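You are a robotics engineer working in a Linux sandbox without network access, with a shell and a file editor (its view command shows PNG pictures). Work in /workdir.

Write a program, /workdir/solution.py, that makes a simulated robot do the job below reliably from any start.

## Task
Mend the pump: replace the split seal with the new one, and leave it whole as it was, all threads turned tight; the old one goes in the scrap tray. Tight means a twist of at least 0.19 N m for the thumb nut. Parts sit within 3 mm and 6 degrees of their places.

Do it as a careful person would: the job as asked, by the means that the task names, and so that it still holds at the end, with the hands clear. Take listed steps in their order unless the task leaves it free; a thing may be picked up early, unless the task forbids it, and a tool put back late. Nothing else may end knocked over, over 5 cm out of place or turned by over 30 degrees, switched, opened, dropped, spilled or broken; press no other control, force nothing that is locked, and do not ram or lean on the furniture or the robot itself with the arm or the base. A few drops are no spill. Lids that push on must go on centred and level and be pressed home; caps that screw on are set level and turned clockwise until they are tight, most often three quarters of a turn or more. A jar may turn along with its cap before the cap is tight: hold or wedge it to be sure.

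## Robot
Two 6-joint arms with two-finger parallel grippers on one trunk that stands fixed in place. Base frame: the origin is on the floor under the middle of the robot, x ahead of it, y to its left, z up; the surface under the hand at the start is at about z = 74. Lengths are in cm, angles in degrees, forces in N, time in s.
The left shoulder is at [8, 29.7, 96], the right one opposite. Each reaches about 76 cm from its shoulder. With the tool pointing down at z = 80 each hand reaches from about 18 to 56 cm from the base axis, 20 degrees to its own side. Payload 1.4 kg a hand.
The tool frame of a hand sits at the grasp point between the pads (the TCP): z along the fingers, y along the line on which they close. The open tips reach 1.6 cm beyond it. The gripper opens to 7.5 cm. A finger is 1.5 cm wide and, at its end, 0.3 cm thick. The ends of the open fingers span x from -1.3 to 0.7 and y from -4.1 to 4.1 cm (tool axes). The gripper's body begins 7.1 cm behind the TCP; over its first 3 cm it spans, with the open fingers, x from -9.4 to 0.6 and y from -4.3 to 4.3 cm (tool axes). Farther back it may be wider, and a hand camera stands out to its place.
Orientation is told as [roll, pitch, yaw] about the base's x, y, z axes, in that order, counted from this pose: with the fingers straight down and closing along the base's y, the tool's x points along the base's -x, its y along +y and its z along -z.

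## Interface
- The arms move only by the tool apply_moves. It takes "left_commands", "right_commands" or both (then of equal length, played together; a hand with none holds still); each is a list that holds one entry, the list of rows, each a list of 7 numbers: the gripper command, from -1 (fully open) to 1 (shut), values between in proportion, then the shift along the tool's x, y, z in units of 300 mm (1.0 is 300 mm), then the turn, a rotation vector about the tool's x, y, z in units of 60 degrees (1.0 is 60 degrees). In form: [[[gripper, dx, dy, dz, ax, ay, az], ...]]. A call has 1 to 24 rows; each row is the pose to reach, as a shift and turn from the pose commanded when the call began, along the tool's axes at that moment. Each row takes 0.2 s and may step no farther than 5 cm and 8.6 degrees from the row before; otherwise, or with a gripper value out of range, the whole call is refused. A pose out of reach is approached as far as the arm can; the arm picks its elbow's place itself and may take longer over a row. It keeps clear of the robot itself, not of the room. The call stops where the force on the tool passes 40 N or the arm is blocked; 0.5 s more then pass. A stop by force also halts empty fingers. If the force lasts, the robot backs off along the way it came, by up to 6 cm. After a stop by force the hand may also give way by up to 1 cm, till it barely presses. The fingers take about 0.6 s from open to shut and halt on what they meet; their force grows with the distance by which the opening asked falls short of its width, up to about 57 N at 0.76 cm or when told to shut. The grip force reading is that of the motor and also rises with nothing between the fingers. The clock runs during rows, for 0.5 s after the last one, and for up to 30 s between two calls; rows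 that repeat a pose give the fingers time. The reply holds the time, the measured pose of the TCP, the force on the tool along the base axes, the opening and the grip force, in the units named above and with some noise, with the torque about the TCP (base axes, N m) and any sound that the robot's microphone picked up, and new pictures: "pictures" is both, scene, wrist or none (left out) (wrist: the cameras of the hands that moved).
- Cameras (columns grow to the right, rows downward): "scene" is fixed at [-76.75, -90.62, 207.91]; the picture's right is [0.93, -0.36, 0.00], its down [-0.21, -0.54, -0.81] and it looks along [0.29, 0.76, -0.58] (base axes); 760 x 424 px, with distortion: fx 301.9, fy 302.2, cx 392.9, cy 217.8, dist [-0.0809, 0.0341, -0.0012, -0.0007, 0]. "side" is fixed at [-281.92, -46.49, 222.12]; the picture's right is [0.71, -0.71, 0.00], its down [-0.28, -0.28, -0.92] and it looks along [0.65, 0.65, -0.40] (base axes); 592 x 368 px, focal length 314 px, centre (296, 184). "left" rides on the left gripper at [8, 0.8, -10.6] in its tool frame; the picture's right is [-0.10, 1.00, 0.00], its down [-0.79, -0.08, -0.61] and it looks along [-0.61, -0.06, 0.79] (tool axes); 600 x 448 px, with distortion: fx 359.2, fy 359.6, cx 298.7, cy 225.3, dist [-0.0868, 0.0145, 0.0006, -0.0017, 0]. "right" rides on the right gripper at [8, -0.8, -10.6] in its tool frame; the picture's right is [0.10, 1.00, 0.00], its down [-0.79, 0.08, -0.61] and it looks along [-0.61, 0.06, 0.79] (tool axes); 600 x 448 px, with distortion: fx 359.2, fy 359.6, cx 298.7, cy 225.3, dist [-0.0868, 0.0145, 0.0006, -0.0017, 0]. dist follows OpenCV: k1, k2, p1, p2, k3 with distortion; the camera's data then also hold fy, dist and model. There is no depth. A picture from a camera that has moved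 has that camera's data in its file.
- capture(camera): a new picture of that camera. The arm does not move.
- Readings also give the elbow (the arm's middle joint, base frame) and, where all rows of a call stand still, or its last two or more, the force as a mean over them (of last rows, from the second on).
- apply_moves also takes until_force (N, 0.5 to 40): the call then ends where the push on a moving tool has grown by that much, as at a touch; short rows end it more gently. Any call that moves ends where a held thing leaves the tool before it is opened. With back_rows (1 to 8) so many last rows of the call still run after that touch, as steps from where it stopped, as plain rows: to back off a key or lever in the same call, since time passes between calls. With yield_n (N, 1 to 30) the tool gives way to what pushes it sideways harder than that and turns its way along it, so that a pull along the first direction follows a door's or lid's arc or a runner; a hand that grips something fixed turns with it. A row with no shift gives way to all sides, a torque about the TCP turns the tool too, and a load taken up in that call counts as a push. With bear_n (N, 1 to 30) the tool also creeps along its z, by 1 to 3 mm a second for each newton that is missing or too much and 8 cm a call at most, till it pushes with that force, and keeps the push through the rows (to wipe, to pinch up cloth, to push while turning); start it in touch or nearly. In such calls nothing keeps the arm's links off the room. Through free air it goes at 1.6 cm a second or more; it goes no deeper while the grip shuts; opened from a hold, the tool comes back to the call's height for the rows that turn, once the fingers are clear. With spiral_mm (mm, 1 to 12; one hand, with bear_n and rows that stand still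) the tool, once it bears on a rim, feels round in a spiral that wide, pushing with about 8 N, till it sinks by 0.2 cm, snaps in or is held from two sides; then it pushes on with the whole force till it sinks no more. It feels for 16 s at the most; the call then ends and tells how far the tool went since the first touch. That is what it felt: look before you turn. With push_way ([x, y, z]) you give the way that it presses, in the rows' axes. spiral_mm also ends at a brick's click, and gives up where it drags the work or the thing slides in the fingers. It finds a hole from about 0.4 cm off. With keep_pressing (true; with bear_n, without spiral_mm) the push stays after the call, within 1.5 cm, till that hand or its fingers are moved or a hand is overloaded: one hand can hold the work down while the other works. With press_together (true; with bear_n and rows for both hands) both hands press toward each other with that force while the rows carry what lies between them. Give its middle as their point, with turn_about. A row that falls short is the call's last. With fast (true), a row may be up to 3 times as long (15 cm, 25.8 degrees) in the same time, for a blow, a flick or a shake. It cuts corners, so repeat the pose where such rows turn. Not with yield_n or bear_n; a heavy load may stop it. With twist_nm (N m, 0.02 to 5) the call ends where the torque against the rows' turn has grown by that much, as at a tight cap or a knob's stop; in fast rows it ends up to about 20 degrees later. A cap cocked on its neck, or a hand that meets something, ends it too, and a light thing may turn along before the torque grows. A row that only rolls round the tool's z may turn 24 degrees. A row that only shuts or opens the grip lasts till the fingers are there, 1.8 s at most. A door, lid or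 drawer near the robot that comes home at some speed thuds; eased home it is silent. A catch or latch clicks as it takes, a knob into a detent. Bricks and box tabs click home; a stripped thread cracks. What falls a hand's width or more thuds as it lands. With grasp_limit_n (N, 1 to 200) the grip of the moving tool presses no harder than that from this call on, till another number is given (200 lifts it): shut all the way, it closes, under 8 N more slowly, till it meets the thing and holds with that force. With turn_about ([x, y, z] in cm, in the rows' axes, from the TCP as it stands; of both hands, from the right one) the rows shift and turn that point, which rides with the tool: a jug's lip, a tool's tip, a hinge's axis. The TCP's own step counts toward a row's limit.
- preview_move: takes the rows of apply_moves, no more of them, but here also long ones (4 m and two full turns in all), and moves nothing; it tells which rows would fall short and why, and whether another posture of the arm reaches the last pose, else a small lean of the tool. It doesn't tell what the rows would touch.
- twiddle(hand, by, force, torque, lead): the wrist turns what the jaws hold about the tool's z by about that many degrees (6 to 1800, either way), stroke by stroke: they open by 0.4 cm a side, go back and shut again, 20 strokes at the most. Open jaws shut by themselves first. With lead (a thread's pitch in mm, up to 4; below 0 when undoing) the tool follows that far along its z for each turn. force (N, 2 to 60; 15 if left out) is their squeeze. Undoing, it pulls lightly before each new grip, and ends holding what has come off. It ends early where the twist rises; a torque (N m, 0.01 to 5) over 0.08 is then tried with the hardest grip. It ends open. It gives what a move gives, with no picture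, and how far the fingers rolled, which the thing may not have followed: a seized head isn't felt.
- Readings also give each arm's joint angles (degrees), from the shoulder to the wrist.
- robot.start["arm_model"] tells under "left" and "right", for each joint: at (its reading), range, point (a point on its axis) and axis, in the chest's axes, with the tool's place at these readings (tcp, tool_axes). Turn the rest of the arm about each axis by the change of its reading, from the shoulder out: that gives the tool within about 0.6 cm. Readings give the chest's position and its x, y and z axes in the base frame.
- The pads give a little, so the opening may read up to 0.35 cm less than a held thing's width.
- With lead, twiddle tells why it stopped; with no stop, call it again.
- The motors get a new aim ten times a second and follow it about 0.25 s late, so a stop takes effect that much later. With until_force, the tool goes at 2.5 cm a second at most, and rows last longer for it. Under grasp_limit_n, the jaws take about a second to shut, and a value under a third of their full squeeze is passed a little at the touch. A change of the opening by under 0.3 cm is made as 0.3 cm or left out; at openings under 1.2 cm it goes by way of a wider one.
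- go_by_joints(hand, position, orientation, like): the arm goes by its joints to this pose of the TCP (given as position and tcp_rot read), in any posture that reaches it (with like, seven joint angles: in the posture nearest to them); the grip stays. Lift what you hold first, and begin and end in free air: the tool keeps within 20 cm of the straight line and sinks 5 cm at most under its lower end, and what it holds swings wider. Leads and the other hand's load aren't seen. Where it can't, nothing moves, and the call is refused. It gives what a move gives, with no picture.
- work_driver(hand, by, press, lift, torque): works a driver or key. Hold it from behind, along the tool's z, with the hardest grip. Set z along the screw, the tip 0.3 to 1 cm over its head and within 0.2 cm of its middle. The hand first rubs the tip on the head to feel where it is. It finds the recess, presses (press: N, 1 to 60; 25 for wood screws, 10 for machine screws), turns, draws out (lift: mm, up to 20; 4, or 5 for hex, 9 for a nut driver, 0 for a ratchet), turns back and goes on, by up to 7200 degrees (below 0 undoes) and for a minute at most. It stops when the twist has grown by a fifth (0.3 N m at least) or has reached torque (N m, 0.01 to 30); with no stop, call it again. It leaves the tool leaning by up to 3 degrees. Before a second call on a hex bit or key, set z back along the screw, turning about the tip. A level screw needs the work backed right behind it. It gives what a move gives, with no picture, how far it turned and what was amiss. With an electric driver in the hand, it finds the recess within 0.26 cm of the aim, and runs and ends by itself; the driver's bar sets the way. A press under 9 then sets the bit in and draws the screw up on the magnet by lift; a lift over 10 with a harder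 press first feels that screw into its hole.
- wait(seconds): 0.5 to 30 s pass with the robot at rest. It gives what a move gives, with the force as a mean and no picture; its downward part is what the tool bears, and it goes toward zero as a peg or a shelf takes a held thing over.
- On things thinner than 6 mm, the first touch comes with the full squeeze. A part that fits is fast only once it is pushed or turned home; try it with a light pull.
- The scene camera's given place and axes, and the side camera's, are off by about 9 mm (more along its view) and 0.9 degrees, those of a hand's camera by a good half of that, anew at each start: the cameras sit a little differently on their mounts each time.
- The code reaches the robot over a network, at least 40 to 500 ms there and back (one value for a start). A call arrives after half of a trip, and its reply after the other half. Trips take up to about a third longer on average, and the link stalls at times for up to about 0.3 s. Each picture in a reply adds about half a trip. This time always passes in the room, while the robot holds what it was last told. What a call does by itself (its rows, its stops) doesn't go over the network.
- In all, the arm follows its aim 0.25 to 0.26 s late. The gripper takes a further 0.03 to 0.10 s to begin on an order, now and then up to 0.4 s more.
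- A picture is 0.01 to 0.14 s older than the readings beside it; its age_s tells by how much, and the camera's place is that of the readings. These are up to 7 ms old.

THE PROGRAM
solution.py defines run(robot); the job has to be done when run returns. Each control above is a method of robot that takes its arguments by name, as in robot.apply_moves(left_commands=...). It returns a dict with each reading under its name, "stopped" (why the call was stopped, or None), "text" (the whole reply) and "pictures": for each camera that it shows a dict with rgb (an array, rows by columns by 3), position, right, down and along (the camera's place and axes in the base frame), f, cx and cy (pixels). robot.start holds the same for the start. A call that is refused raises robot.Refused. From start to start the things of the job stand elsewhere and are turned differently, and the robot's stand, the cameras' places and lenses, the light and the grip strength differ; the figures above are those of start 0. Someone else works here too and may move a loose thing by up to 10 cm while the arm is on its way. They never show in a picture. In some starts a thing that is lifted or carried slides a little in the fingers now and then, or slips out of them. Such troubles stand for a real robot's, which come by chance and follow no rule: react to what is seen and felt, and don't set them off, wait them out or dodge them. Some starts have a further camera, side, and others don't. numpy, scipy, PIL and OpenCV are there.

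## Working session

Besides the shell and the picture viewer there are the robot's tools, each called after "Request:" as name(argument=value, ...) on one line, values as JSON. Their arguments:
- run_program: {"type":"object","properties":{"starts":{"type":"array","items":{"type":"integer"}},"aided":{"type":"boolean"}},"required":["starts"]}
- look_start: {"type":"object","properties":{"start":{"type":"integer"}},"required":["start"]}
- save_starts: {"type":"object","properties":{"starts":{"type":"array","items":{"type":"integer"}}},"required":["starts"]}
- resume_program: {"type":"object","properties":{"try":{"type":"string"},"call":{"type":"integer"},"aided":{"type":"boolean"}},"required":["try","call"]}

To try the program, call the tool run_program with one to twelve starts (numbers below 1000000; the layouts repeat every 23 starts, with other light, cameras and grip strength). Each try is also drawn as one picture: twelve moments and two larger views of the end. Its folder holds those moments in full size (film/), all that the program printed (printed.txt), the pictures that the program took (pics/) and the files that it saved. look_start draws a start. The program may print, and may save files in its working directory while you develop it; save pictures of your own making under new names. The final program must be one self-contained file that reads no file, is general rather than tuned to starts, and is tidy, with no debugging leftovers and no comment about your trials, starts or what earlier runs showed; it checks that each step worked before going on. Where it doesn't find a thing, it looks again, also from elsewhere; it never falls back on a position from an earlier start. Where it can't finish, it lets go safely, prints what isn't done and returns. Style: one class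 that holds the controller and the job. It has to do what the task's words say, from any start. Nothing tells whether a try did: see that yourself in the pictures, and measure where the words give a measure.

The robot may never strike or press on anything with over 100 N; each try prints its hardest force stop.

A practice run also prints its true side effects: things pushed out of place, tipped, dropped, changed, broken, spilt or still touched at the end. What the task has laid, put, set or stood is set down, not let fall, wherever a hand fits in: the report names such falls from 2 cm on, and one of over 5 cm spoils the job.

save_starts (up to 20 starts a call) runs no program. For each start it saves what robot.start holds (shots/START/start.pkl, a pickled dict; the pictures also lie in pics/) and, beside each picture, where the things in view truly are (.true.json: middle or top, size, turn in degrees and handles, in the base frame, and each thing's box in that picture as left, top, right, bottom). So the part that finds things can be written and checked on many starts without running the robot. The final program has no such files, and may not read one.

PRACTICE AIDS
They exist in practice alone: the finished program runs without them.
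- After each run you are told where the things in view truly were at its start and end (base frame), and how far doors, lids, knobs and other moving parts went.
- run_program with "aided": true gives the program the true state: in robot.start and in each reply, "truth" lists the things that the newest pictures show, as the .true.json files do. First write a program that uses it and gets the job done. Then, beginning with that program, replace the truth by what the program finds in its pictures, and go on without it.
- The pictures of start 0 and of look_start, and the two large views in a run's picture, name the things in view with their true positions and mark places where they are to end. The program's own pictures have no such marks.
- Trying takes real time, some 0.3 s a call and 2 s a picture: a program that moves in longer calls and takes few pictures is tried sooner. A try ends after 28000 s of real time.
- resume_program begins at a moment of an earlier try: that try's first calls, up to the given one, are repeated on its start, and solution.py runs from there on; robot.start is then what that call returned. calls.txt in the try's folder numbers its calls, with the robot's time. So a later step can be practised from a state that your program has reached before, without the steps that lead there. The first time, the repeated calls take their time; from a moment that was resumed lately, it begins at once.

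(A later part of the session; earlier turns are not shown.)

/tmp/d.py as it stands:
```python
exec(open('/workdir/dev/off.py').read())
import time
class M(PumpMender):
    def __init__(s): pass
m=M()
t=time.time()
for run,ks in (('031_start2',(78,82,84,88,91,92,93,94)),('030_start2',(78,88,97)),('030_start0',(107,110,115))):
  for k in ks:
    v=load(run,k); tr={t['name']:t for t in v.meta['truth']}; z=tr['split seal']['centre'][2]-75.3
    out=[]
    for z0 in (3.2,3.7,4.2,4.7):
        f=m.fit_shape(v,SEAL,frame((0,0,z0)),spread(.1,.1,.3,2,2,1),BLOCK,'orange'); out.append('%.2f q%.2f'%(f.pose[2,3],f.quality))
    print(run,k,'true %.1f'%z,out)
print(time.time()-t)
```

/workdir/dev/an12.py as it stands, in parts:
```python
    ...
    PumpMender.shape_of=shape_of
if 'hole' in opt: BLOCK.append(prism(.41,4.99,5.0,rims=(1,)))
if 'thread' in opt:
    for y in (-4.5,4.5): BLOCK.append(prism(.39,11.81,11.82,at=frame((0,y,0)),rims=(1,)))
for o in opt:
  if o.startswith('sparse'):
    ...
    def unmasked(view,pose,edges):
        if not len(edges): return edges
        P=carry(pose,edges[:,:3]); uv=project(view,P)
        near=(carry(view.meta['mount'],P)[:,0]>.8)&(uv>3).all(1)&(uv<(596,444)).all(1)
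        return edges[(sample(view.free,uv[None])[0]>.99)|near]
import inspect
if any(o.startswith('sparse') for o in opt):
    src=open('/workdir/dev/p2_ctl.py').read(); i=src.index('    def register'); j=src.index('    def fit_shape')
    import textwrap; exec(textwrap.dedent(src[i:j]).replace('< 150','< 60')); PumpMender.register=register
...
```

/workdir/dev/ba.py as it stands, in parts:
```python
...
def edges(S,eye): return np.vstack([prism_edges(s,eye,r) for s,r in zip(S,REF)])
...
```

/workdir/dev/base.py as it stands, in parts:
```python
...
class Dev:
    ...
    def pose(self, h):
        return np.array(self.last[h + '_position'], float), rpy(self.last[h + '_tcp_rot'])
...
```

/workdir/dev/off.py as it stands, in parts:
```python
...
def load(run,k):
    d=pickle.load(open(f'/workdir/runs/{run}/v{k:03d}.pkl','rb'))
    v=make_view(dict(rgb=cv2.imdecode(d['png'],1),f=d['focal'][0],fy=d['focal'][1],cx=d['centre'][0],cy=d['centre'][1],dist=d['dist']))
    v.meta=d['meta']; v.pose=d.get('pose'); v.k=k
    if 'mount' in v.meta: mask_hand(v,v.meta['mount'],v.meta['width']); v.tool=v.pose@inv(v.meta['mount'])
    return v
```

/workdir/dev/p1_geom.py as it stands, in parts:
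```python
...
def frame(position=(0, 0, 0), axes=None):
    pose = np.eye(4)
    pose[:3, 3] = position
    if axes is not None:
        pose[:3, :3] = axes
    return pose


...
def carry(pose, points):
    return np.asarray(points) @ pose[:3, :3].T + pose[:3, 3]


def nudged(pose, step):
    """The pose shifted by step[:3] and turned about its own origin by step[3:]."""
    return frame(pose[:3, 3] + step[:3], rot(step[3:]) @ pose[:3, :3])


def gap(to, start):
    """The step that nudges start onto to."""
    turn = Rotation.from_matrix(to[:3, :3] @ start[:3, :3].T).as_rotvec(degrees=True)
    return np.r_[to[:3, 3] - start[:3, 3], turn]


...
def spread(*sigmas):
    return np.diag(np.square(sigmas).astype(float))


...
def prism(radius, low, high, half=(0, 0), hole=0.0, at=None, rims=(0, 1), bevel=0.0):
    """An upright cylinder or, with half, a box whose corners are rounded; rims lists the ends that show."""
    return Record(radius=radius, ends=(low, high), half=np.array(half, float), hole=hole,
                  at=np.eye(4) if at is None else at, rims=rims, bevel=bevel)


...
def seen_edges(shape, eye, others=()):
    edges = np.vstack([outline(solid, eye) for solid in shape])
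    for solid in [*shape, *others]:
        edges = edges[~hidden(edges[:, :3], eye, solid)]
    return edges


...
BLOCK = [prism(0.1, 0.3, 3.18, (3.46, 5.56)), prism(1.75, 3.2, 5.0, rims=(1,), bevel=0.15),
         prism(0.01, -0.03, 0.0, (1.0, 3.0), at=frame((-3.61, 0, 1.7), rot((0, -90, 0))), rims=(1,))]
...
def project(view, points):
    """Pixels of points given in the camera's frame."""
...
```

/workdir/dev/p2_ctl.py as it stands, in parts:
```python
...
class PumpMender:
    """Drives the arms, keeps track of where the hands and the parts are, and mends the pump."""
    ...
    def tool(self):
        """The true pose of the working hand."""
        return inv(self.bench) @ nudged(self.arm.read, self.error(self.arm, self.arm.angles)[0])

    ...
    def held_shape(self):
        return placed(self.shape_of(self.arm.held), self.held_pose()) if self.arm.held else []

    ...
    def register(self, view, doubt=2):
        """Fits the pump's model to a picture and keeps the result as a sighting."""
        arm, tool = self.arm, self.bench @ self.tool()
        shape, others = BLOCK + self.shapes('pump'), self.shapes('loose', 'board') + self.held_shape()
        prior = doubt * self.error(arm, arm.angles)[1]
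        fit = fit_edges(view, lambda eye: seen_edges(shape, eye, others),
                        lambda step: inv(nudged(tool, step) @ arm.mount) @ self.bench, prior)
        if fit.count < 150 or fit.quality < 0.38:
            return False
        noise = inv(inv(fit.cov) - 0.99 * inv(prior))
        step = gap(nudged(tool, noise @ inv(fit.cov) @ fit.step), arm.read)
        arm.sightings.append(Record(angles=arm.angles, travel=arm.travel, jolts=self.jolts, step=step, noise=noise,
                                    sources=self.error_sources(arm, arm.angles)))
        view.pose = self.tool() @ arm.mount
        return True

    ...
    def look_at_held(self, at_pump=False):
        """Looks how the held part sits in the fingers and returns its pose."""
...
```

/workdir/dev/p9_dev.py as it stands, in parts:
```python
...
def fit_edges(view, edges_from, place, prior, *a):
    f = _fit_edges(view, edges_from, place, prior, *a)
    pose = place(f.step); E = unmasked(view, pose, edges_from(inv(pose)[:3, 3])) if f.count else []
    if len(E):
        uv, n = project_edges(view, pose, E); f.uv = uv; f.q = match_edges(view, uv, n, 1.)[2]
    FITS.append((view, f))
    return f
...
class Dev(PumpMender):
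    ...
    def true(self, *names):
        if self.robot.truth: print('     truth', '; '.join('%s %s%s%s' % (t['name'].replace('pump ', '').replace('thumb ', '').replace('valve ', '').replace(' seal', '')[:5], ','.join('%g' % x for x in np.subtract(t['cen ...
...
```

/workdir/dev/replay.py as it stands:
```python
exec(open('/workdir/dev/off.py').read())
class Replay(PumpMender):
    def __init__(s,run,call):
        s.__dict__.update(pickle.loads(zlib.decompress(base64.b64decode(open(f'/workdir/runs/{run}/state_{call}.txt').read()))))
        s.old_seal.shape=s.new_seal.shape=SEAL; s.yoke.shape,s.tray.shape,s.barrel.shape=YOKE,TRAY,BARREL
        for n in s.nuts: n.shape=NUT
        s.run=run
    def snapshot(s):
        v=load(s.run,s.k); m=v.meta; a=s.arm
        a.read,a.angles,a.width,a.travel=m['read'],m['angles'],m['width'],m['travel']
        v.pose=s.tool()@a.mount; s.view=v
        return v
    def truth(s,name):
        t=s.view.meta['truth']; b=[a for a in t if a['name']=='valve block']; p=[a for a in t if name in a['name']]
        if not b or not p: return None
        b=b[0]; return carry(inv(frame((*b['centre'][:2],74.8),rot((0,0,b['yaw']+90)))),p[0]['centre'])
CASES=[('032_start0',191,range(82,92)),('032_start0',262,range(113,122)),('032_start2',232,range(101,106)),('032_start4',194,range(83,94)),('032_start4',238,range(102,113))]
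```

View /workdir/pics/s.png

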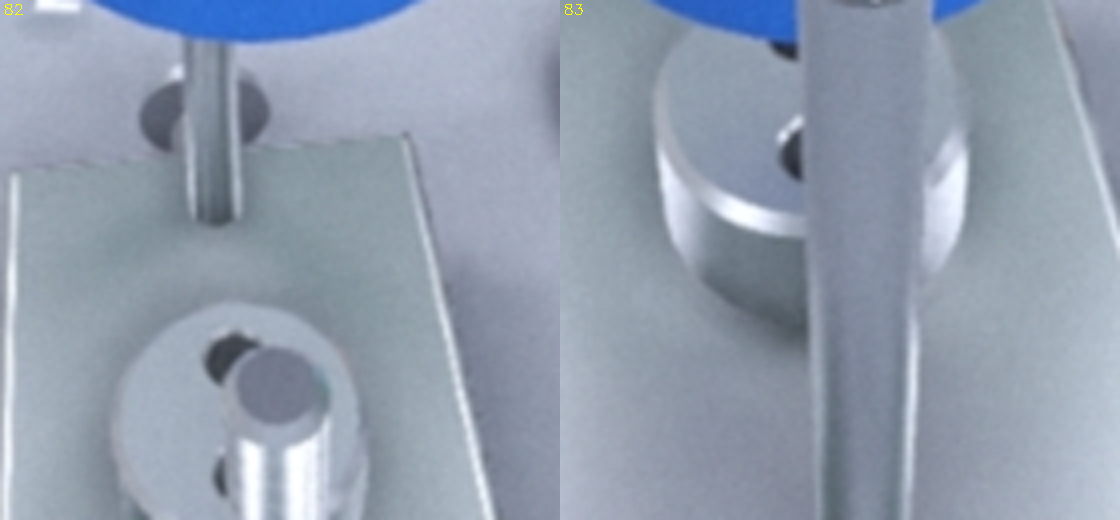

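```bash
cd /workdir && python3 - <<'EOF'
import json,glob
for s in (0,4):
    for f in glob.glob(f'shots/{s}/pics/*left.true.json')+glob.glob(f'shots/{s}/*left.true.json'):
        d=json.load(open(f)); 
        for t in (d if isinstance(d,list) else d.get('things',d)):
            print({k:v for k,v in t.items() if k!='box'})
EOF
cat dev/ba.py | head -60
```

```text
{'name': 'new seal', 'centre': [52.9, 2.8, 75.3], 'size': [5.2, 5.2, 1.0], 'yaw': 132.0, 'tilt': 0, 'foot_top_z': [74.8, 75.8]}
{'name': 'pump cylinder', 'centre': [49.0, 16.0, 82.2], 'size': [4.6, 4.6, 6.4], 'yaw': -90.0, 'tilt': 0, 'foot_top_z': [79.0, 85.4]}
{'name': 'pump piston', 'centre': [49.0, 16.0, 85.0], 'size': [3.5, 3.5, 10.4], 'yaw': -90.0, 'tilt': 0, 'foot_top_z': [79.8, 90.2]}
{'name': 'stroke spacer', 'centre': [49.0, 16.0, 82.2], 'size': [2.2, 2.2, 1.6], 'yaw': -90.0, 'tilt': 0, 'foot_top_z': [81.4, 83.0]}
{'name': 'guide bush', 'centre': [49.0, 16.0, 86.0], 'size': [4.6, 4.6, 2.4], 'yaw': -90.0, 'tilt': 0, 'foot_top_z': [84.8, 87.2]}
{'name': 'pump yoke', 'centre': [49.0, 16.0, 86.9], 'size': [11.8, 3.4, 1.0], 'yaw': -90.0, 'tilt': 0, 'foot_top_z': [86.4, 87.4]}
{'name': 'thumb nut', 'centre': [49.0, 20.5, 88.2], 'size': [2.7, 2.7, 1.6], 'yaw': -90.0, 'tilt': 0, 'foot_top_z': [87.4, 89.0]}
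{'name': 'split seal', 'centre': [49.0, 16.0, 78.5], 'size': [5.2, 5.2, 1.0], 'yaw': -90.0, 'tilt': 0, 'foot_top_z': [78.0, 79.0]}
{'name': 'scrap tray', 'top': [58.0, -10.5, 75.2], 'size': [9.6, 8.6], 'yaw': -90.0}
{'name': 'orange cloth', 'centre': [44.4, -32.3, 76.5], 'corners': [[44.2, -42.6, 74.9], [53.1, -28.5, 74.7], [38.3, -24.0, 74.5], [33.2, -31.7, 76.9]], 'top_z': 80.4, 'own_corners': [[53.0, -29.8, 74.5], [51.2, -36.8, 74.5], [47.8, -36.5, 75.0], [38.3, -24.0, 74.5]], 'lies_open': 0.26}
{'name': 'cloth tray', 'centre': [46.0, -32.5, 75.2], 'size': [22.0, 21.0, 2.5], 'yaw': -90.0, 'tilt': 0, 'foot_top_z': [74.0, 76.5]}
{'name': 'scrap tray', 'centre': [58.0, -10.5, 76.2], 'size': [11.0, 10.0, 2.8], 'yaw': -90.0, 'tilt': 0, 'foot_top_z': [74.8, 77.6]}
{'name': 'valve block', 'centre': [49.0, 16.0, 81.8], 'size': [15.6, 7.2, 14.0], 'yaw': -90.0, 'tilt': 0, 'foot_top_z': [74.8, 88.8]}
{'name': 'service board', 'centre': [49.0, 16.0, 74.4], 'size': [68.0, 32.0, 0.8], 'yaw': -90.0, 'tilt': 0, 'foot_top_z': [74.0, 74.8]}
{'name': 'new seal', 'centre': [55.3, 11.9, 75.3], 'size': [5.2, 5.2, 1.0], 'yaw': -96.0, 'tilt': 0, 'foot_top_z': [74.8, 75.8]}
{'name': 'pump cylinder', 'centre': [44.0, 16.0, 82.2], 'size': [4.6, 4.6, 6.4], 'yaw': -90.0, 'tilt': 0, 'foot_top_z': [79.0, 85.4]}
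{'name': 'pump piston', 'centre': [44.0, 16.0, 85.0], 'size': [3.5, 3.5, 10.4], 'yaw': -90.0, 'tilt': 0, 'foot_top_z': [79.8, 90.2]}
{'name': 'stroke spacer', 'centre': [44.0, 16.0, 82.2], 'size': [2.2, 2.2, 1.6], 'yaw': -90.0, 'tilt': 0, 'foot_top_z': [81.4, 83.0]}
{'name': 'guide bush', 'centre': [44.0, 16.0, 86.0], 'size': [4.6, 4.6, 2.4], 'yaw': -90.0, 'tilt': 0, 'foot_top_z': [84.8, 87.2]}
{'name': 'pump yoke', 'centre': [44.0, 16.0, 86.9], 'size': [11.8, 3.4, 1.0], 'yaw': -90.0, 'tilt': 0, 'foot_top_z': [86.4, 87.4]}
{'name': 'thumb nut', 'centre': [44.0, 20.5, 88.2], 'size': [2.7, 2.7, 1.6], 'yaw': -90.0, 'tilt': 0, 'foot_top_z': [87.4, 89.0]}
{'name': 'thumb nut', 'centre': [44.0, 11.5, 88.2], 'size': [2.7, 2.7, 1.6], 'yaw': -90.0, 'tilt': 0, 'foot_top_z': [87.4, 89.0]}
{'name': 'split seal', 'centre': [44.0, 16.0, 78.5], 'size': [5.2, 5.2, 1.0], 'yaw': -90.0, 'tilt': 0, 'foot_top_z': [78.0, 79.0]}
{'name': 'scrap tray', 'top': [53.0, -10.5, 75.2], 'size': [9.6, 8.6], 'yaw': -90.0}
{'name': 'orange cloth', 'centre': [39.4, -32.3, 76.5], 'corners': [[39.2, -42.6, 74.9], [48.1, -28.5, 74.7], [33.3, -24.0, 74.5], [28.2, -31.7, 76.9]], 'top_z': 80.4, 'own_corners': [[48.0, -29.8, 74.5], [46.2, -36.8, 74.5], [42.8, -36.5, 75.0], [33.3, -24.0, 74.5]], 'lies_open': 0.26}
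{'name': 'cloth tray', 'centre': [41.0, -32.5, 75.2], 'size': [22.0, 21.0, 2.5], 'yaw': -90.0, 'tilt': 0, 'foot_top_z': [74.0, 76.5]}
{'name': 'scrap tray', 'centre': [53.0, -10.5, 76.2], 'size': [11.0, 10.0, 2.8], 'yaw': -90.0, 'tilt': 0, 'foot_top_z': [74.8, 77.6]}
{'name': 'valve block', 'centre': [44.0, 16.0, 81.8], 'size': [15.6, 7.2, 14.0], 'yaw': -90.0, 'tilt': 0, 'foot_top_z': [74.8, 88.8]}
{'name': 'service board', 'centre': [44.0, 16.0, 74.4], 'size': [68.0, 32.0, 0.8], 'yaw': -90.0, 'tilt': 0, 'foot_top_z': [74.0, 74.8]}
{'name': 'mailer leaflet', 'centre': [55.8, -31.1, 53.3], 'size': [42.0, 19.3, 26.5], 'yaw': 0.0, 'tilt': 0, 'foot_top_z': [40.0, 66.5]}
import sys; sys.path.insert(0,'dev')
from vis import *
from kin import rpy
import pickle,glob
np.set_printoptions(precision=2,suppress=True,linewidth=160)
D0=dict(bx=3.6,by=5.8,bz0=.2,bz1=3.2,sr=.35,pz=1.7,pr=.6,py=7.3,pR=1.25,py1=7.8,seal=2.6,cyl=2.3,bush=2.3,bushz=10.6,yr=.7,yx=1.7,yy=5.9,yh=1.05,nr=1.33,nz=13.0,nh=.42,nz1=14.2,rod=.6,rodz=15.35,lw=2.9,l0=.7,l1=2.7)
def model(d):
    d=NS(**d); S=[]
    S.append(prism(.1,d.bz0,d.bz1,(d.bx-.1,d.by-.1)))
    for g in(-1,1):
        S.append(prism(d.sr,3.2,11.6,at=frame((0,g*4.5,0)),rims=(0,)))
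        A=frame((0,0,d.pz),rot((-90*g,0,0)))
        S.append(prism(d.pr,d.by,d.py,at=A,rims=()));S.append(prism(d.pR,d.py,d.py1,at=A))
        S.append(prism(d.nr,d.nz,d.nz1,hole=d.nh,at=frame((0,g*4.5,0))))
    S.append(prism(d.seal,3.2,4.2));S.append(prism(d.cyl,4.2,d.bushz,rims=(0,)));S.append(prism(d.bush,d.bushz,11.6,rims=(0,)))
    S.append(prism(d.yr,11.6,12.6,(d.yx-d.yr,d.yy-d.yr),hole=d.yh));S.append(prism(d.rod,12.4,d.rodz,rims=(1,)))
    S.append(prism(.01,-.01,.01,((d.l1-d.l0)/2,d.lw),at=frame((-d.bx-.01,0,(d.l0+d.l1)/2),rot((0,-90,0))),rims=(1,)))
    return S
REF=model(D0)
def edges(S,eye): return np.vstack([prism_edges(s,eye,r) for s,r in zip(S,REF)])
PIV=np.array([0,0,9.])
def moved(T,x): return frame(PIV+x[:3],rot(x[3:]))@frame(-PIV)@T
def fitcam(v,S,sigs=(8,6,4,3,2,1.5,1,1),search=True):
    T0=v.T.copy()
    E=edges(S,v.T[:3,3]);E=E[visible(v,E,[(s,np.eye(4)) for s in S])]
    if search:
        uv,n=normals(v,E); g=np.arange(-30,31,1.5); sh=np.stack(np.meshgrid(g,g),-1).reshape(-1,2)
        b=strength(v,uv[:,None]+sh[None],n); sc=cv2.GaussianBlur((b*b/(b*b+25)).mean(0).reshape(len(g),-1),(0,0),1.2).ravel()
        s=sh[sc.argmax()]; z=np.linalg.norm(PIV-v.T[:3,3])
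        v.T=frame(-v.T[:3,:2]@s*z/v.f[0])@v.T
    for sig in sigs:
        E=edges(S,v.T[:3,3]);E=E[visible(v,E,[(s,np.eye(4)) for s in S])]
        for it in range(4):
            uv,n=normals(v,E);off,w,q=match(v,uv,n,sig);T=v.T;J=[]
            for k in range(6):
                v.T=moved(T,np.eye(6)[k]*.01);J.append(((project(v,E[:,:3])-uv)*n).sum(1)/.01)
            J=np.array(J).T
            x=np.linalg.solve(J.T@(J*w[:,None])+np.diag([1,1,1,.1,.1,.1])*sig**2*5,J.T@(w*off));v.T=moved(T,x)
    return q.mean(),len(E)
def draw(v,E,s=2):
    im=cv2.resize(np.ascontiguousarray(v.rgb[:,:,::-1]),None,fx=s,fy=s,interpolation=cv2.INTER_CUBIC)
    uv,n=normals(v,E);off,w,q=match(v,uv,n,1)
    for p,a in zip(uv,q): cv2.circle(im,tuple(((p+.5)*s-.5).round().astype(int).tolist()),1,(0,255,0) if a>.3 else (0,0,255),-1)
    return im
def loadviews(fs,pump,h='left',mount=(-.55,-.025,.38)):
    V=[]
    for f in fs:
        r=pickle.load(open(f,'rb'));v=make_view(r['pictures'][h]);v.r=r
        W=frame(-np.array(pump));v.T=W@v.T;v.tool=W@frame(r[h+'_position'],rpy(r[h+'_tcp_rot']))
        v.T[:3,3]+=v.tool[:3,:3]@mount;v.read=v.T.copy()
        v.free=hand_mask(v,v.tool,r[h+'_gripper_width']);V.append(v)
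    return V
if __name__=='__main__':
    V=loadviews(sorted(glob.glob('runs/003_start0/snap_00[1-5]*'))+sorted(glob.glob('runs/004_start0/snap*_v.pkl')),(49,16,74.8))
    d=dict(D0)
    for v in V: print(fitcam(v,model(d),(4,3,2,1.5)),gap(v.T,v.read))
    keys=[k for k in d if k not in('bz1','yy')]
    for it,sig in enumerate([3,3,2.5,2.5,2,2,1.5,1.5,1.2,1,1,1]):
        S=model(d);H=np.eye(len(keys))*200;b=np.zeros(len(keys))
        for v in V:
```

```bash
cd /workdir && python3 - <<'EOF'
s=open('dev/an12.py').read()
s=s.replace("if 'hole' in opt: BLOCK.append(prism(.41,4.99,5.0,rims=(1,)))","""if 'hole' in opt:
    for y in (-.75,.75): BLOCK.append(prism(.4,4.99,5.0,rims=(1,),at=frame((0,y,0))))
for o in opt:
    if o.startswith('bx'): BLOCK[0]=prism(.1,.3,3.18,(float(o[2:])-.1,float(o[2:])+2.0))""")
open('dev/an12.py','w').write(s)
EOF
(python3 dev/an12.py hole; python3 dev/an12.py bx3.5; python3 dev/an12.py bx3.5,hole ) > /tmp/a 2>&1 & (python3 dev/an12.py bx3.5,hole,near; python3 dev/an12.py bx3.5,hole,near,sparse.75;  python3 dev/an12.py bx3.45,hole,near) > /tmp/b 2>&1; wait; cat /tmp/a /tmp/b
```

```text
   032_start0 [0.06 0.03 0.3 ] [-0.03  0.11  0.27] [-0.02  0.13  0.29] rest [ 0.02 -0.06  0.27] [0.02 0.06 0.04]
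   032_start0 [0.06 0.06 0.28] [0.08 0.12 0.31] [-0.01 -0.02  0.35] rest [ 0.03 -0.14  0.39] [0.03 0.07 0.04]
   032_start2 [0.06 0.06 0.28] [-0.    0.04  0.13] [0.05 0.08 0.17] rest [0.05 0.12 0.1 ] [0.03 0.04 0.05]
   032_start4 [0.06 0.17 0.31] [0.05 0.26 0.33] [0.01 0.23 0.34] rest [0.   0.04 0.35] [0.03 0.06 0.03]
   032_start4 [0.   0.06 0.24] [0.02 0.06 0.19] [ 0.05 -0.02  0.25] rest [-0.02 -0.11  0.28] [0.02 0.06 0.01]
hole [ 0.01 -0.03  0.3 ] [0.03 0.11 0.08]
   032_start0 [ 0.06 -0.02  0.23] [-0.02  0.09  0.2 ] [-0.   -0.01  0.24] rest [ 0.03 -0.16  0.23] [0.03 0.03 0.04]
   032_start0 [0.06 0.03 0.21] [ 0.07 -0.08  0.15] [-0.02 -0.13  0.19] rest [ 0.03 -0.21  0.23] [0.03 0.1  0.04]
   032_start2 [0.06 0.04 0.24] [-0.01  0.01  0.13] [0.04 0.07 0.26] rest [0.05 0.19 0.19] [0.03 0.03 0.04]
   032_start4 [0.06 0.14 0.24] [0.06 0.19 0.27] [0.02 0.14 0.22] rest [ 0.01 -0.01  0.19] [0.03 0.04 0.05]
   032_start4 [0.   0.03 0.17] [ 0.03 -0.09  0.08] [ 0.06 -0.15  0.13] rest [-0.01 -0.17  0.1 ] [0.02 0.04 0.02]
bx3.5 [ 0.01 -0.1   0.19] [0.03 0.13 0.06]
   032_start0 [ 0.06 -0.02  0.23] [-0.03  0.05  0.21] [0.   0.03 0.22] rest [ 0.03 -0.14  0.22] [0.02 0.03 0.04]
   032_start0 [0.06 0.03 0.21] [ 0.07 -0.07  0.15] [-0.02 -0.12  0.19] rest [ 0.02 -0.21  0.23] [0.03 0.1  0.04]
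   032_start2 [0.06 0.04 0.24] [-0.01  0.01  0.13] [0.04 0.05 0.23] rest [0.05 0.18 0.17] [0.03 0.02 0.04]
   032_start4 [0.06 0.14 0.24] [0.06 0.19 0.27] [0.02 0.15 0.22] rest [ 0.01 -0.01  0.18] [0.03 0.04 0.05]
   032_start4 [0.   0.03 0.17] [ 0.03 -0.09  0.08] [ 0.06 -0.15  0.13] rest [-0.01 -0.17  0.1 ] [0.02 0.04 0.02]
bx3.5,hole [ 0.01 -0.09  0.18] [0.03 0.12 0.06]
   032_start0 [ 0.06 -0.02  0.23] [-0.03  0.06  0.21] [0.   0.01 0.25] rest [ 0.03 -0.16  0.22] [0.02 0.04 0.05]
   032_start0 [0.06 0.03 0.21] [ 0.07 -0.06  0.15] [-0.02 -0.13  0.19] rest [ 0.02 -0.21  0.25] [0.03 0.11 0.04]
   032_start2 [0.06 0.05 0.25] [-0.01  0.02  0.14] [0.03 0.06 0.21] rest [0.04 0.13 0.14] [0.03 0.01 0.05]
   032_start4 [0.06 0.15 0.25] [0.06 0.2  0.27] [0.03 0.12 0.25] rest [ 0.01 -0.    0.19] [0.03 0.04 0.05]
   032_start4 [0.   0.04 0.18] [ 0.03 -0.08  0.09] [ 0.06 -0.14  0.11] rest [-0.02 -0.15  0.09] [0.02 0.04 0.01]
bx3.5,hole,near [ 0.01 -0.09  0.18] [0.03 0.12 0.07]
   032_start0 [ 0.06 -0.03  0.21] [-0.02  0.09  0.16] [-0.01  0.01  0.13] rest [ 0.01 -0.15  0.15] [0.03 0.04 0.06]
   032_start0 [0.06 0.02 0.21] [ 0.07 -0.02  0.11] [-0.02 -0.1   0.18] rest [ 0.02 -0.2   0.28] [0.03 0.1  0.05]
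   032_start2 [0.02 0.04 0.23] [-0.01 -0.   -0.  ] [ 0.04 -0.    0.1 ] rest [0.04 0.05 0.04] [0.03 0.03 0.03]
   032_start4 [0.06 0.15 0.25] [0.05 0.21 0.27] [0.03 0.17 0.26] rest [0.01 0.01 0.2 ] [0.03 0.05 0.06]
   032_start4 [0.02 0.03 0.19] [ 0.03 -0.05  0.1 ] [ 0.06 -0.14  0.09] rest [-0.01 -0.14  0.09] [0.02 0.04 0.01]
bx3.5,hole,near,sparse.75 [ 0.01 -0.09  0.16] [0.03 0.11 0.08]
   032_start0 [ 0.06 -0.06  0.16] [-0.03 -0.01  0.08] [-0.01 -0.06  0.1 ] rest [ 0.02 -0.19  0.08] [0.03 0.03 0.04]
   032_start0 [0.06 0.01 0.17] [ 0.06 -0.08  0.04] [-0.02 -0.17  0.07] rest [ 0.02 -0.22  0.08] [0.03 0.08 0.04]
   032_start2 [0.05 0.02 0.19] [-0.02 -0.02  0.01] [ 0.03 -0.01  0.16] rest [0.04 0.09 0.08] [0.03 0.04 0.06]
   032_start4 [0.06 0.13 0.2 ] [0.06 0.14 0.19] [0.03 0.01 0.15] rest [-0.   -0.04  0.08] [0.03 0.06 0.05]
   032_start4 [0.   0.02 0.15] [ 0.03 -0.17  0.05] [ 0.07 -0.2   0.06] rest [-0.01 -0.2   0.04] [0.02 0.04 0.03]
bx3.45,hole,near [ 0.01 -0.13  0.07] [0.03 0.11 0.05]
```

```bash
cd /workdir && python3 - <<'EOF'
s=open('dev/an12.py').read()
s=s.replace("import inspect","""for o in opt:
    if o.startswith('gls'):
        import textwrap
        src=open('/workdir/dev/p1_geom.py').read(); i=src.index('def fit_edges'); j=src.index('def fit_mount')
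        SIG=float(o[3:])
        def lines(edges):
            new=(norm(np.diff(edges[:,3:],axis=0),axis=1)>1e-6)|(norm(np.cross(np.diff(edges[:,:3],axis=0),edges[1:,3:]),axis=1)>1e-3)
            g=np.r_[0,np.cumsum(new)]; return g[:,None]==g
        exec(src[i:j].replace('''                cov = inv(slope.T @ (slope * weight[:, None]) + stiffness)
                step = step + cov @ (slope.T @ (weight * offset) - stiffness @ step)''','''                same=lines(edges); W=np.diag(weight)-same*np.outer(weight,weight/(SIG**-2+same@weight))
                cov = inv(slope.T @ W @ slope + stiffness)
                step = step + cov @ (slope.T @ W @ offset - stiffness @ step)'''))
import inspect""")
open('dev/an12.py','w').write(s)
EOF
(python3 dev/an12.py bx3.5,hole,near,gls1.5; python3 dev/an12.py bx3.5,hole,gls1.5; python3 dev/an12.py bx3.5,hole,near,gls4 ) > /tmp/a 2>&1 & (python3 dev/an12.py bx3.5,gls1.5; python3 dev/an12.py bx3.5,hole,near,thread,gls1.5;  python3 dev/an12.py hole,near,gls4) > /tmp/b 2>&1; wait; cat /tmp/a /tmp/b
```

```text
   032_start0 [ 0.06 -0.03  0.2 ] [-0.01  0.06  0.12] [-0.   -0.02  0.1 ] rest [ 0.   -0.15  0.15] [0.02 0.04 0.06]
   032_start0 [0.06 0.04 0.21] [ 0.07 -0.01  0.15] [-0.   -0.01  0.21] rest [ 0.01 -0.08  0.26] [0.03 0.07 0.05]
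   032_start2 [0.01 0.03 0.21] [-0.02 -0.08 -0.01] [ 0.05 -0.04  0.07] rest [0.06 0.04 0.02] [0.03 0.02 0.03]
   032_start4 [0.06 0.15 0.24] [0.07 0.2  0.26] [0.04 0.16 0.25] rest [-0.    0.06  0.19] [0.03 0.04 0.06]
   032_start4 [0.02 0.03 0.19] [ 0.04 -0.06  0.1 ] [ 0.06 -0.13  0.1 ] rest [-0.02 -0.11  0.11] [0.02 0.04 0.01]
bx3.5,hole,near,gls1.5 [ 0.01 -0.05  0.16] [0.03 0.1  0.08]
   032_start0 [ 0.06 -0.03  0.19] [-0.02  0.06  0.12] [0.   0.04 0.16] rest [ 0.01 -0.13  0.15] [0.03 0.04 0.06]
   032_start0 [0.06 0.04 0.21] [ 0.07 -0.01  0.15] [0.   0.08 0.17] rest [ 0.01 -0.1   0.24] [0.03 0.05 0.04]
   032_start2 [0.01 0.02 0.2 ] [-0.02 -0.09 -0.02] [ 0.05 -0.03  0.09] rest [0.06 0.07 0.03] [0.03 0.02 0.04]
   032_start4 [0.06 0.14 0.24] [0.07 0.19 0.26] [0.04 0.14 0.21] rest [0.   0.05 0.18] [0.03 0.04 0.06]
   032_start4 [0.02 0.03 0.18] [ 0.04 -0.07  0.09] [ 0.06 -0.12  0.16] rest [-0.01 -0.11  0.17] [0.02 0.03 0.01]
bx3.5,hole,gls1.5 [ 0.01 -0.05  0.17] [0.03 0.09 0.06]
   032_start0 [ 0.05 -0.01  0.2 ] [-0.    0.06  0.11] [-0.02 -0.    0.11] rest [-0.   -0.08  0.15] [0.02 0.08 0.06]
   032_start0 [0.05 0.06 0.22] [0.08 0.01 0.17] [0.02 0.09 0.21] rest [ 0.02 -0.03  0.29] [0.03 0.15 0.06]
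   032_start2 [-0.02  0.01  0.2 ] [-0.02 -0.09 -0.06] [ 0.05 -0.06  0.05] rest [ 0.08  0.02 -0.01] [0.02 0.01 0.04]
   032_start4 [0.05 0.16 0.23] [0.09 0.18 0.24] [0.07 0.17 0.24] rest [0.   0.16 0.21] [0.03 0.05 0.04]
   032_start4 [0.03 0.04 0.18] [ 0.03 -0.1   0.1 ] [ 0.05 -0.11  0.13] rest [-0.02 -0.08  0.21] [0.02 0.03 0.03]
bx3.5,hole,near,gls4 [ 0.01 -0.    0.19] [0.04 0.13 0.08]
   032_start0 [ 0.06 -0.04  0.19] [-0.01  0.07  0.12] [0.01 0.07 0.18] rest [ 0.01 -0.12  0.17] [0.02 0.04 0.06]
   032_start0 [0.06 0.04 0.21] [ 0.07 -0.01  0.16] [-0.01 -0.06  0.23] rest [ 0.   -0.16  0.28] [0.03 0.08 0.06]
   032_start2 [0.01 0.02 0.21] [-0.02 -0.08 -0.02] [ 0.03 -0.11  0.06] rest [ 0.06 -0.01 -0.01] [0.03 0.02 0.05]
   032_start4 [0.06 0.14 0.24] [0.07 0.19 0.26] [0.04 0.14 0.21] rest [0.   0.05 0.18] [0.03 0.04 0.06]
   032_start4 [0.02 0.03 0.18] [ 0.04 -0.07  0.09] [ 0.06 -0.12  0.16] rest [-0.01 -0.11  0.17] [0.02 0.03 0.01]
bx3.5,gls1.5 [ 0.01 -0.07  0.18] [0.03 0.1  0.08]
   032_start0 [ 0.05 -0.03  0.2 ] [-0.02  0.04  0.14] [ 0.   -0.02  0.1 ] rest [ 0.   -0.16  0.11] [0.02 0.04 0.07]
   032_start0 [0.06 0.04 0.21] [0.08 0.05 0.11] [0.   0.11 0.2 ] rest [ 0.02 -0.07  0.27] [0.03 0.07 0.05]
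   032_start2 [0.02 0.03 0.21] [-0.02 -0.07 -0.04] [ 0.05 -0.03  0.08] rest [0.06 0.07 0.03] [0.03 0.01 0.03]
   032_start4 [0.06 0.15 0.25] [0.07 0.23 0.24] [0.03 0.17 0.21] rest [0.  0.1 0.2] [0.03 0.05 0.06]
   032_start4 [0.02 0.03 0.19] [ 0.04 -0.07  0.1 ] [ 0.05 -0.13  0.09] rest [-0.02 -0.11  0.1 ] [0.02 0.04 0.01]
bx3.5,hole,near,thread,gls1.5 [ 0.01 -0.04  0.15] [0.03 0.12 0.08]
Traceback (most recent call last):
  File "/workdir/dev/an12.py", line 47, in <module>
    r.k=k; P=r.look_at_held(True); t=r.truth('new seal'); e=carry(P,(0,0,.5))-t; E.append(e)
             ~~~~~~~~~~~~~~^^^^^^
  File "<string>", line 372, in look_at_held
  File "<string>", line 321, in look
Setback: the pump is not where it was
```

```bash
cd /workdir && cat > dev/an15.py <<'EOF'
import sys; sys.argv=['',sys.argv[1]]
exec(open('/workdir/dev/an12.py').read().split('out=[]')[0])
def draw(v,pose,others,sc=2.5,crop=(190,370,0,420)):
    u0,u1,v0,v1=crop
    im=cv2.resize(np.ascontiguousarray(v.rgb[v0:v1,u0:u1,::-1]),None,fx=sc,fy=sc,interpolation=cv2.INTER_CUBIC)
    E=unmasked(v,inv(pose),seen_edges(BLOCK,pose[:3,3],others)); uv=project(v,carry(inv(pose),E[:,:3]))
    for p in uv:
        x,y=((p-(u0,v0)+.5)*sc-.5).round().astype(int)
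        if 0<=x<im.shape[1] and 0<=y<im.shape[0]: im[y:y+2,x:x+2]=(0,0,255)
    return im[::-1,::-1]
ims=[]
for (run,call,ks),show in zip(CASES,((82,88),(118,),(),(),())):
    if not show: continue
    r=Replay(run,call)
    for k in ks:
        r.k=k; P=r.look_at_held(True)
        if k in show: ims.append(draw(r.view,r.view.pose,r.held_shape())); print(k,r.view.pose[:3,3])
cv2.imwrite('pics/s.png',np.hstack(ims))
EOF
python3 dev/an15.py bx3.5,hole,near,gls1.5
```

```text
82 [ 0.58 10.13 24.4 ]
88 [ 0.96 10.15 15.03]
118 [ 0.97 10.16 14.96]
```

View /workdir/pics/s.png

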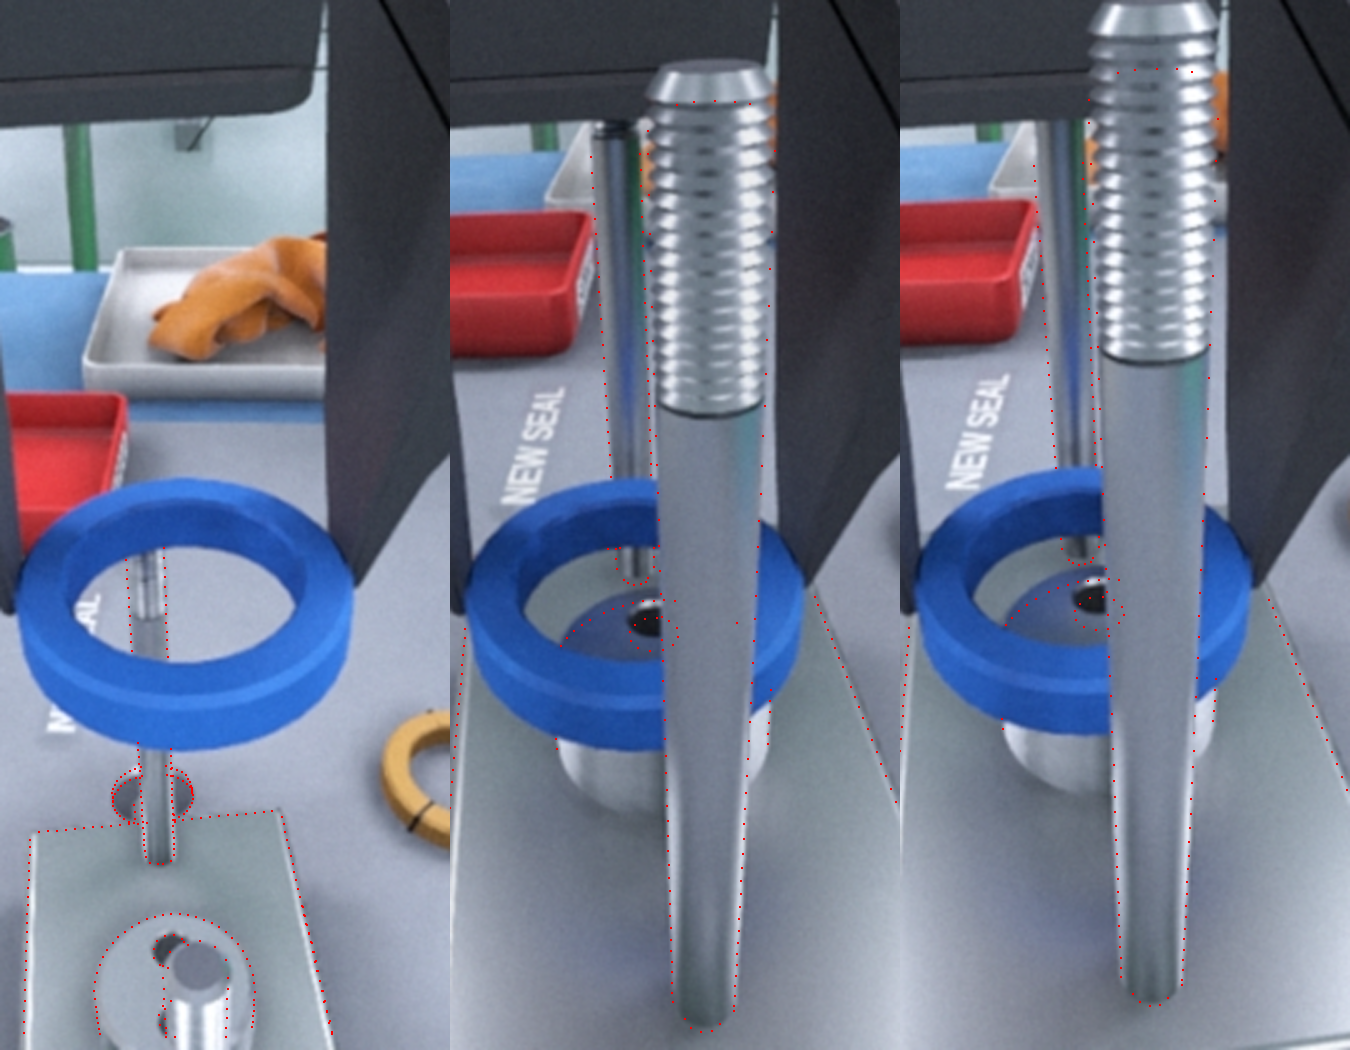

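```bash
cd /workdir && cat > dev/an16.py <<'EOF'
import sys,time
exec(open('/workdir/dev/an12.py').read().split('out=[]')[0])
import textwrap
src=open('/workdir/dev/p2_ctl.py').read(); i=src.index('    def register'); j=src.index('    def fit_shape')
_fe=fit_edges
def multi(view,edges_from,place,prior):
    best=_fe(view,edges_from,place,prior)
    A=view.R
    res=[]
    for a in (-.45,-.3,-.15,0,.15,.3,.45):
        for b in (-.3,0,.3):
            s=best.step+np.r_[A@(0,a,b),0,0,0]
            f=_fe(view,edges_from,lambda x:place(x+s),spread(.03,.03,.03,.1,.1,.1)+.3*prior); f.step=f.step+s; res.append(f); f.ab=(a,b)
    res.sort(key=lambda f:-f.quality)
    if 'v' in opt: print('    ',view.k,'%.3f'%best.quality,best.step[:3],[('%.3f'%f.quality,(f.step-best.step)[1:3].round(2).tolist()) for f in res[:5]])
    f=res[0]; f.cov=best.cov
    return f
exec(textwrap.dedent(src[i:j]).replace('fit = fit_edges(','view.R=(tool@arm.mount)[:3,:3]; fit = multi(').replace("step = gap(nudged(tool, noise @ inv(fit.cov) @ fit.step), arm.read)","step = gap(nudged(tool, fit.step), arm.read)")); PumpMender.register=register
for run,call,ks in CASES:
    r=Replay(run,call); E=[]
    for k in list(ks)[:6]:
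        r.k=k; P=r.look_at_held(True); t=r.truth('new seal'); e=carry(P,(0,0,.5))-t; E.append(e)
    print(run,*E)
EOF
python3 dev/an16.py bx3.5,hole,near,gls1.5,v > /tmp/a 2>&1 & python3 dev/an16.py bx3.5,hole,near,thread,gls1.5 > /tmp/b 2>&1; wait; cut -c1-200 /tmp/a | head -22; cat /tmp/b
```

```text
     82 0.580 [-0.1  -0.21  0.02] [('0.587', [0.04, 0.11]), ('0.583', [-0.03, 0.04]), ('0.582', [-0.01, 0.0]), ('0.582', [0.11, 0.17]), ('0.580', [0.06, 0.07])]
     83 0.557 [-0.03 -0.02  0.05] [('0.560', [-0.07, 0.09]), ('0.559', [0.0, 0.01]), ('0.559', [0.23, 0.14]), ('0.552', [-0.28, -0.02]), ('0.551', [0.23, 0.12])]
     84 0.512 [ 0.02 -0.06  0.05] [('0.523', [-0.01, 0.0]), ('0.490', [-0.12, -0.27]), ('0.481', [-0.07, 0.12]), ('0.472', [-0.3, -0.04]), ('0.469', [-0.23, -0.14])]
     85 0.468 [0.03 0.01 0.01] [('0.497', [0.08, -0.1]), ('0.470', [0.01, -0.0]), ('0.457', [0.41, -0.07]), ('0.448', [-0.07, 0.12]), ('0.439', [-0.24, -0.15])]
     86 0.520 [ 0.01  0.03 -0.02] [('0.531', [0.02, -0.0]), ('0.500', [0.36, 0.04]), ('0.480', [-0.06, 0.12]), ('0.460', [0.24, 0.15]), ('0.457', [0.13, -0.23])]
     87 0.535 [ 0.    0.01 -0.01] [('0.543', [0.0, -0.0]), ('0.515', [0.15, -0.24]), ('0.508', [0.35, 0.04]), ('0.492', [0.23, 0.15]), ('0.485', [0.17, 0.28])]
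032_start0 [ 0.06 -0.03  0.21] [-0.02 -0.01  0.19] [ 0.   -0.09  0.26] [-0.04 -0.13  0.2 ] [ 0.02 -0.24  0.17] [ 0.01 -0.23  0.2 ]
     113 0.586 [-0.02 -0.11  0.03] [('0.589', [-0.01, 0.0]), ('0.581', [-0.02, -0.09]), ('0.576', [-0.18, -0.19]), ('0.576', [-0.01, 0.09]), ('0.558', [0.16, 0.19])]
     114 0.587 [-0.01 -0.03 -0.04] [('0.581', [0.01, -0.02]), ('0.580', [-0.04, 0.1]), ('0.570', [-0.27, -0.07]), ('0.560', [0.02, -0.07]), ('0.554', [0.27, 0.07])]
     115 0.493 [-0.02  0.08 -0.02] [('0.543', [-0.29, -0.04]), ('0.505', [-0.24, -0.15]), ('0.498', [-0.37, 0.08]), ('0.490', [0.01, -0.01]), ('0.463', [0.0, -0.1])]
     116 0.519 [0.03 0.02 0.02] [('0.597', [0.1, -0.11]), ('0.540', [0.18, -0.24]), ('0.520', [0.01, 0.01]), ('0.510', [0.41, -0.07]), ('0.502', [-0.07, 0.13])]
     117 0.564 [0.02 0.07 0.  ] [('0.587', [0.01, -0.0]), ('0.514', [0.09, -0.14]), ('0.494', [0.13, -0.22]), ('0.479', [-0.15, 0.24]), ('0.465', [0.34, 0.03])]
     118 0.592 [ 0.01  0.05 -0.01] [('0.611', [0.02, -0.01]), ('0.545', [0.09, -0.14]), ('0.523', [0.14, -0.22]), ('0.506', [0.34, 0.03]), ('0.506', [-0.07, 0.12])]
032_start0 [0.06 0.04 0.22] [0.08 0.03 0.13] [-0.01 -0.11  0.19] [-0.04 -0.19  0.25] [ 0.03 -0.19  0.24] [-0.01 -0.13  0.24]
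     101 0.582 [ 0.06 -0.01  0.01] [('0.602', [0.0, -0.0]), ('0.596', [-0.01, 0.09]), ('0.595', [0.17, 0.18]), ('0.581', [0.18, 0.28]), ('0.580', [-0.01, -0.09])]
     102 0.533 [0.15 0.01 0.03] [('0.587', [0.22, 0.2]), ('0.581', [0.2, 0.24]), ('0.573', [0.01, 0.12]), ('0.537', [-0.0, 0.02]), ('0.531', [0.16, 0.35])]
     103 0.531 [ 0.04 -0.04 -0.03] [('0.536', [-0.0, -0.0]), ('0.518', [0.21, 0.26]), ('0.511', [-0.12, 0.27]), ('0.509', [0.08, 0.37]), ('0.500', [0.2, 0.18])]
     104 0.473 [-0.05 -0.01  0.01] [('0.505', [-0.16, 0.28]), ('0.497', [0.18, 0.28]), ('0.488', [0.07, 0.42]), ('0.480', [-0.01, 0.0]), ('0.471', [-0.09, 0.12])]
     105 0.531 [ 0.    0.04 -0.04] [('0.531', [0.05, -0.05]), ('0.516', [0.01, -0.04]), ('0.511', [-0.22, -0.18]), ('0.488', [-0.15, 0.25]), ('0.478', [-0.07, 0.12])]
032_start2 [0.01 0.03 0.21] [-0.01 -0.01  0.02] [ 0.06 -0.01  0.09] [ 0.02 -0.02  0.27] [0.1  0.06 0.03]
     83 0.535 [ 0.02 -0.1   0.03] [('0.538', [-0.01, 0.0]), ('0.526', [-0.02, 0.1]), ('0.525', [-0.02, -0.09]), ('0.505', [0.16, 0.28]), ('0.502', [-0.19, -0.18])]
     84 0.554 [-0.02 -0.02  0.04] [('0.561', [-0.0, 0.01]), ('0.557', [-0.31, -0.05]), ('0.534', [-0.4, 0.09]), ('0.519', [-0.07, 0.09]), ('0.500', [0.33, 0.05])]
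032_start0 [ 0.06 -0.02  0.21] [-0.02 -0.    0.19] [-0.01 -0.13  0.24] [-0.05 -0.16  0.19] [ 0.01 -0.29  0.17] [ 0.01 -0.2   0.03]
032_start0 [0.06 0.04 0.22] [0.09 0.07 0.12] [-0.01 -0.09  0.2 ] [-0.04 -0.17  0.23] [ 0.04 -0.18  0.22] [-0.01 -0.12  0.24]
032_start2 [0.02 0.01 0.22] [-0.01 -0.    0.03] [0.06 0.   0.09] [ 0.02 -0.02  0.28] [0.1  0.06 0.02]
032_start4 [0.06 0.14 0.25] [0.07 0.22 0.25] [0.04 0.07 0.26] [ 0.05 -0.04  0.24] [0.   0.04 0.22] [-0.03  0.04  0.23]
032_start4 [0.02 0.03 0.19] [ 0.04 -0.07  0.1 ] [ 0.06 -0.13  0.09] [-0.04 -0.13  0.08] [-0.   -0.06  0.1 ] [ 0.01 -0.03  0.12]
```

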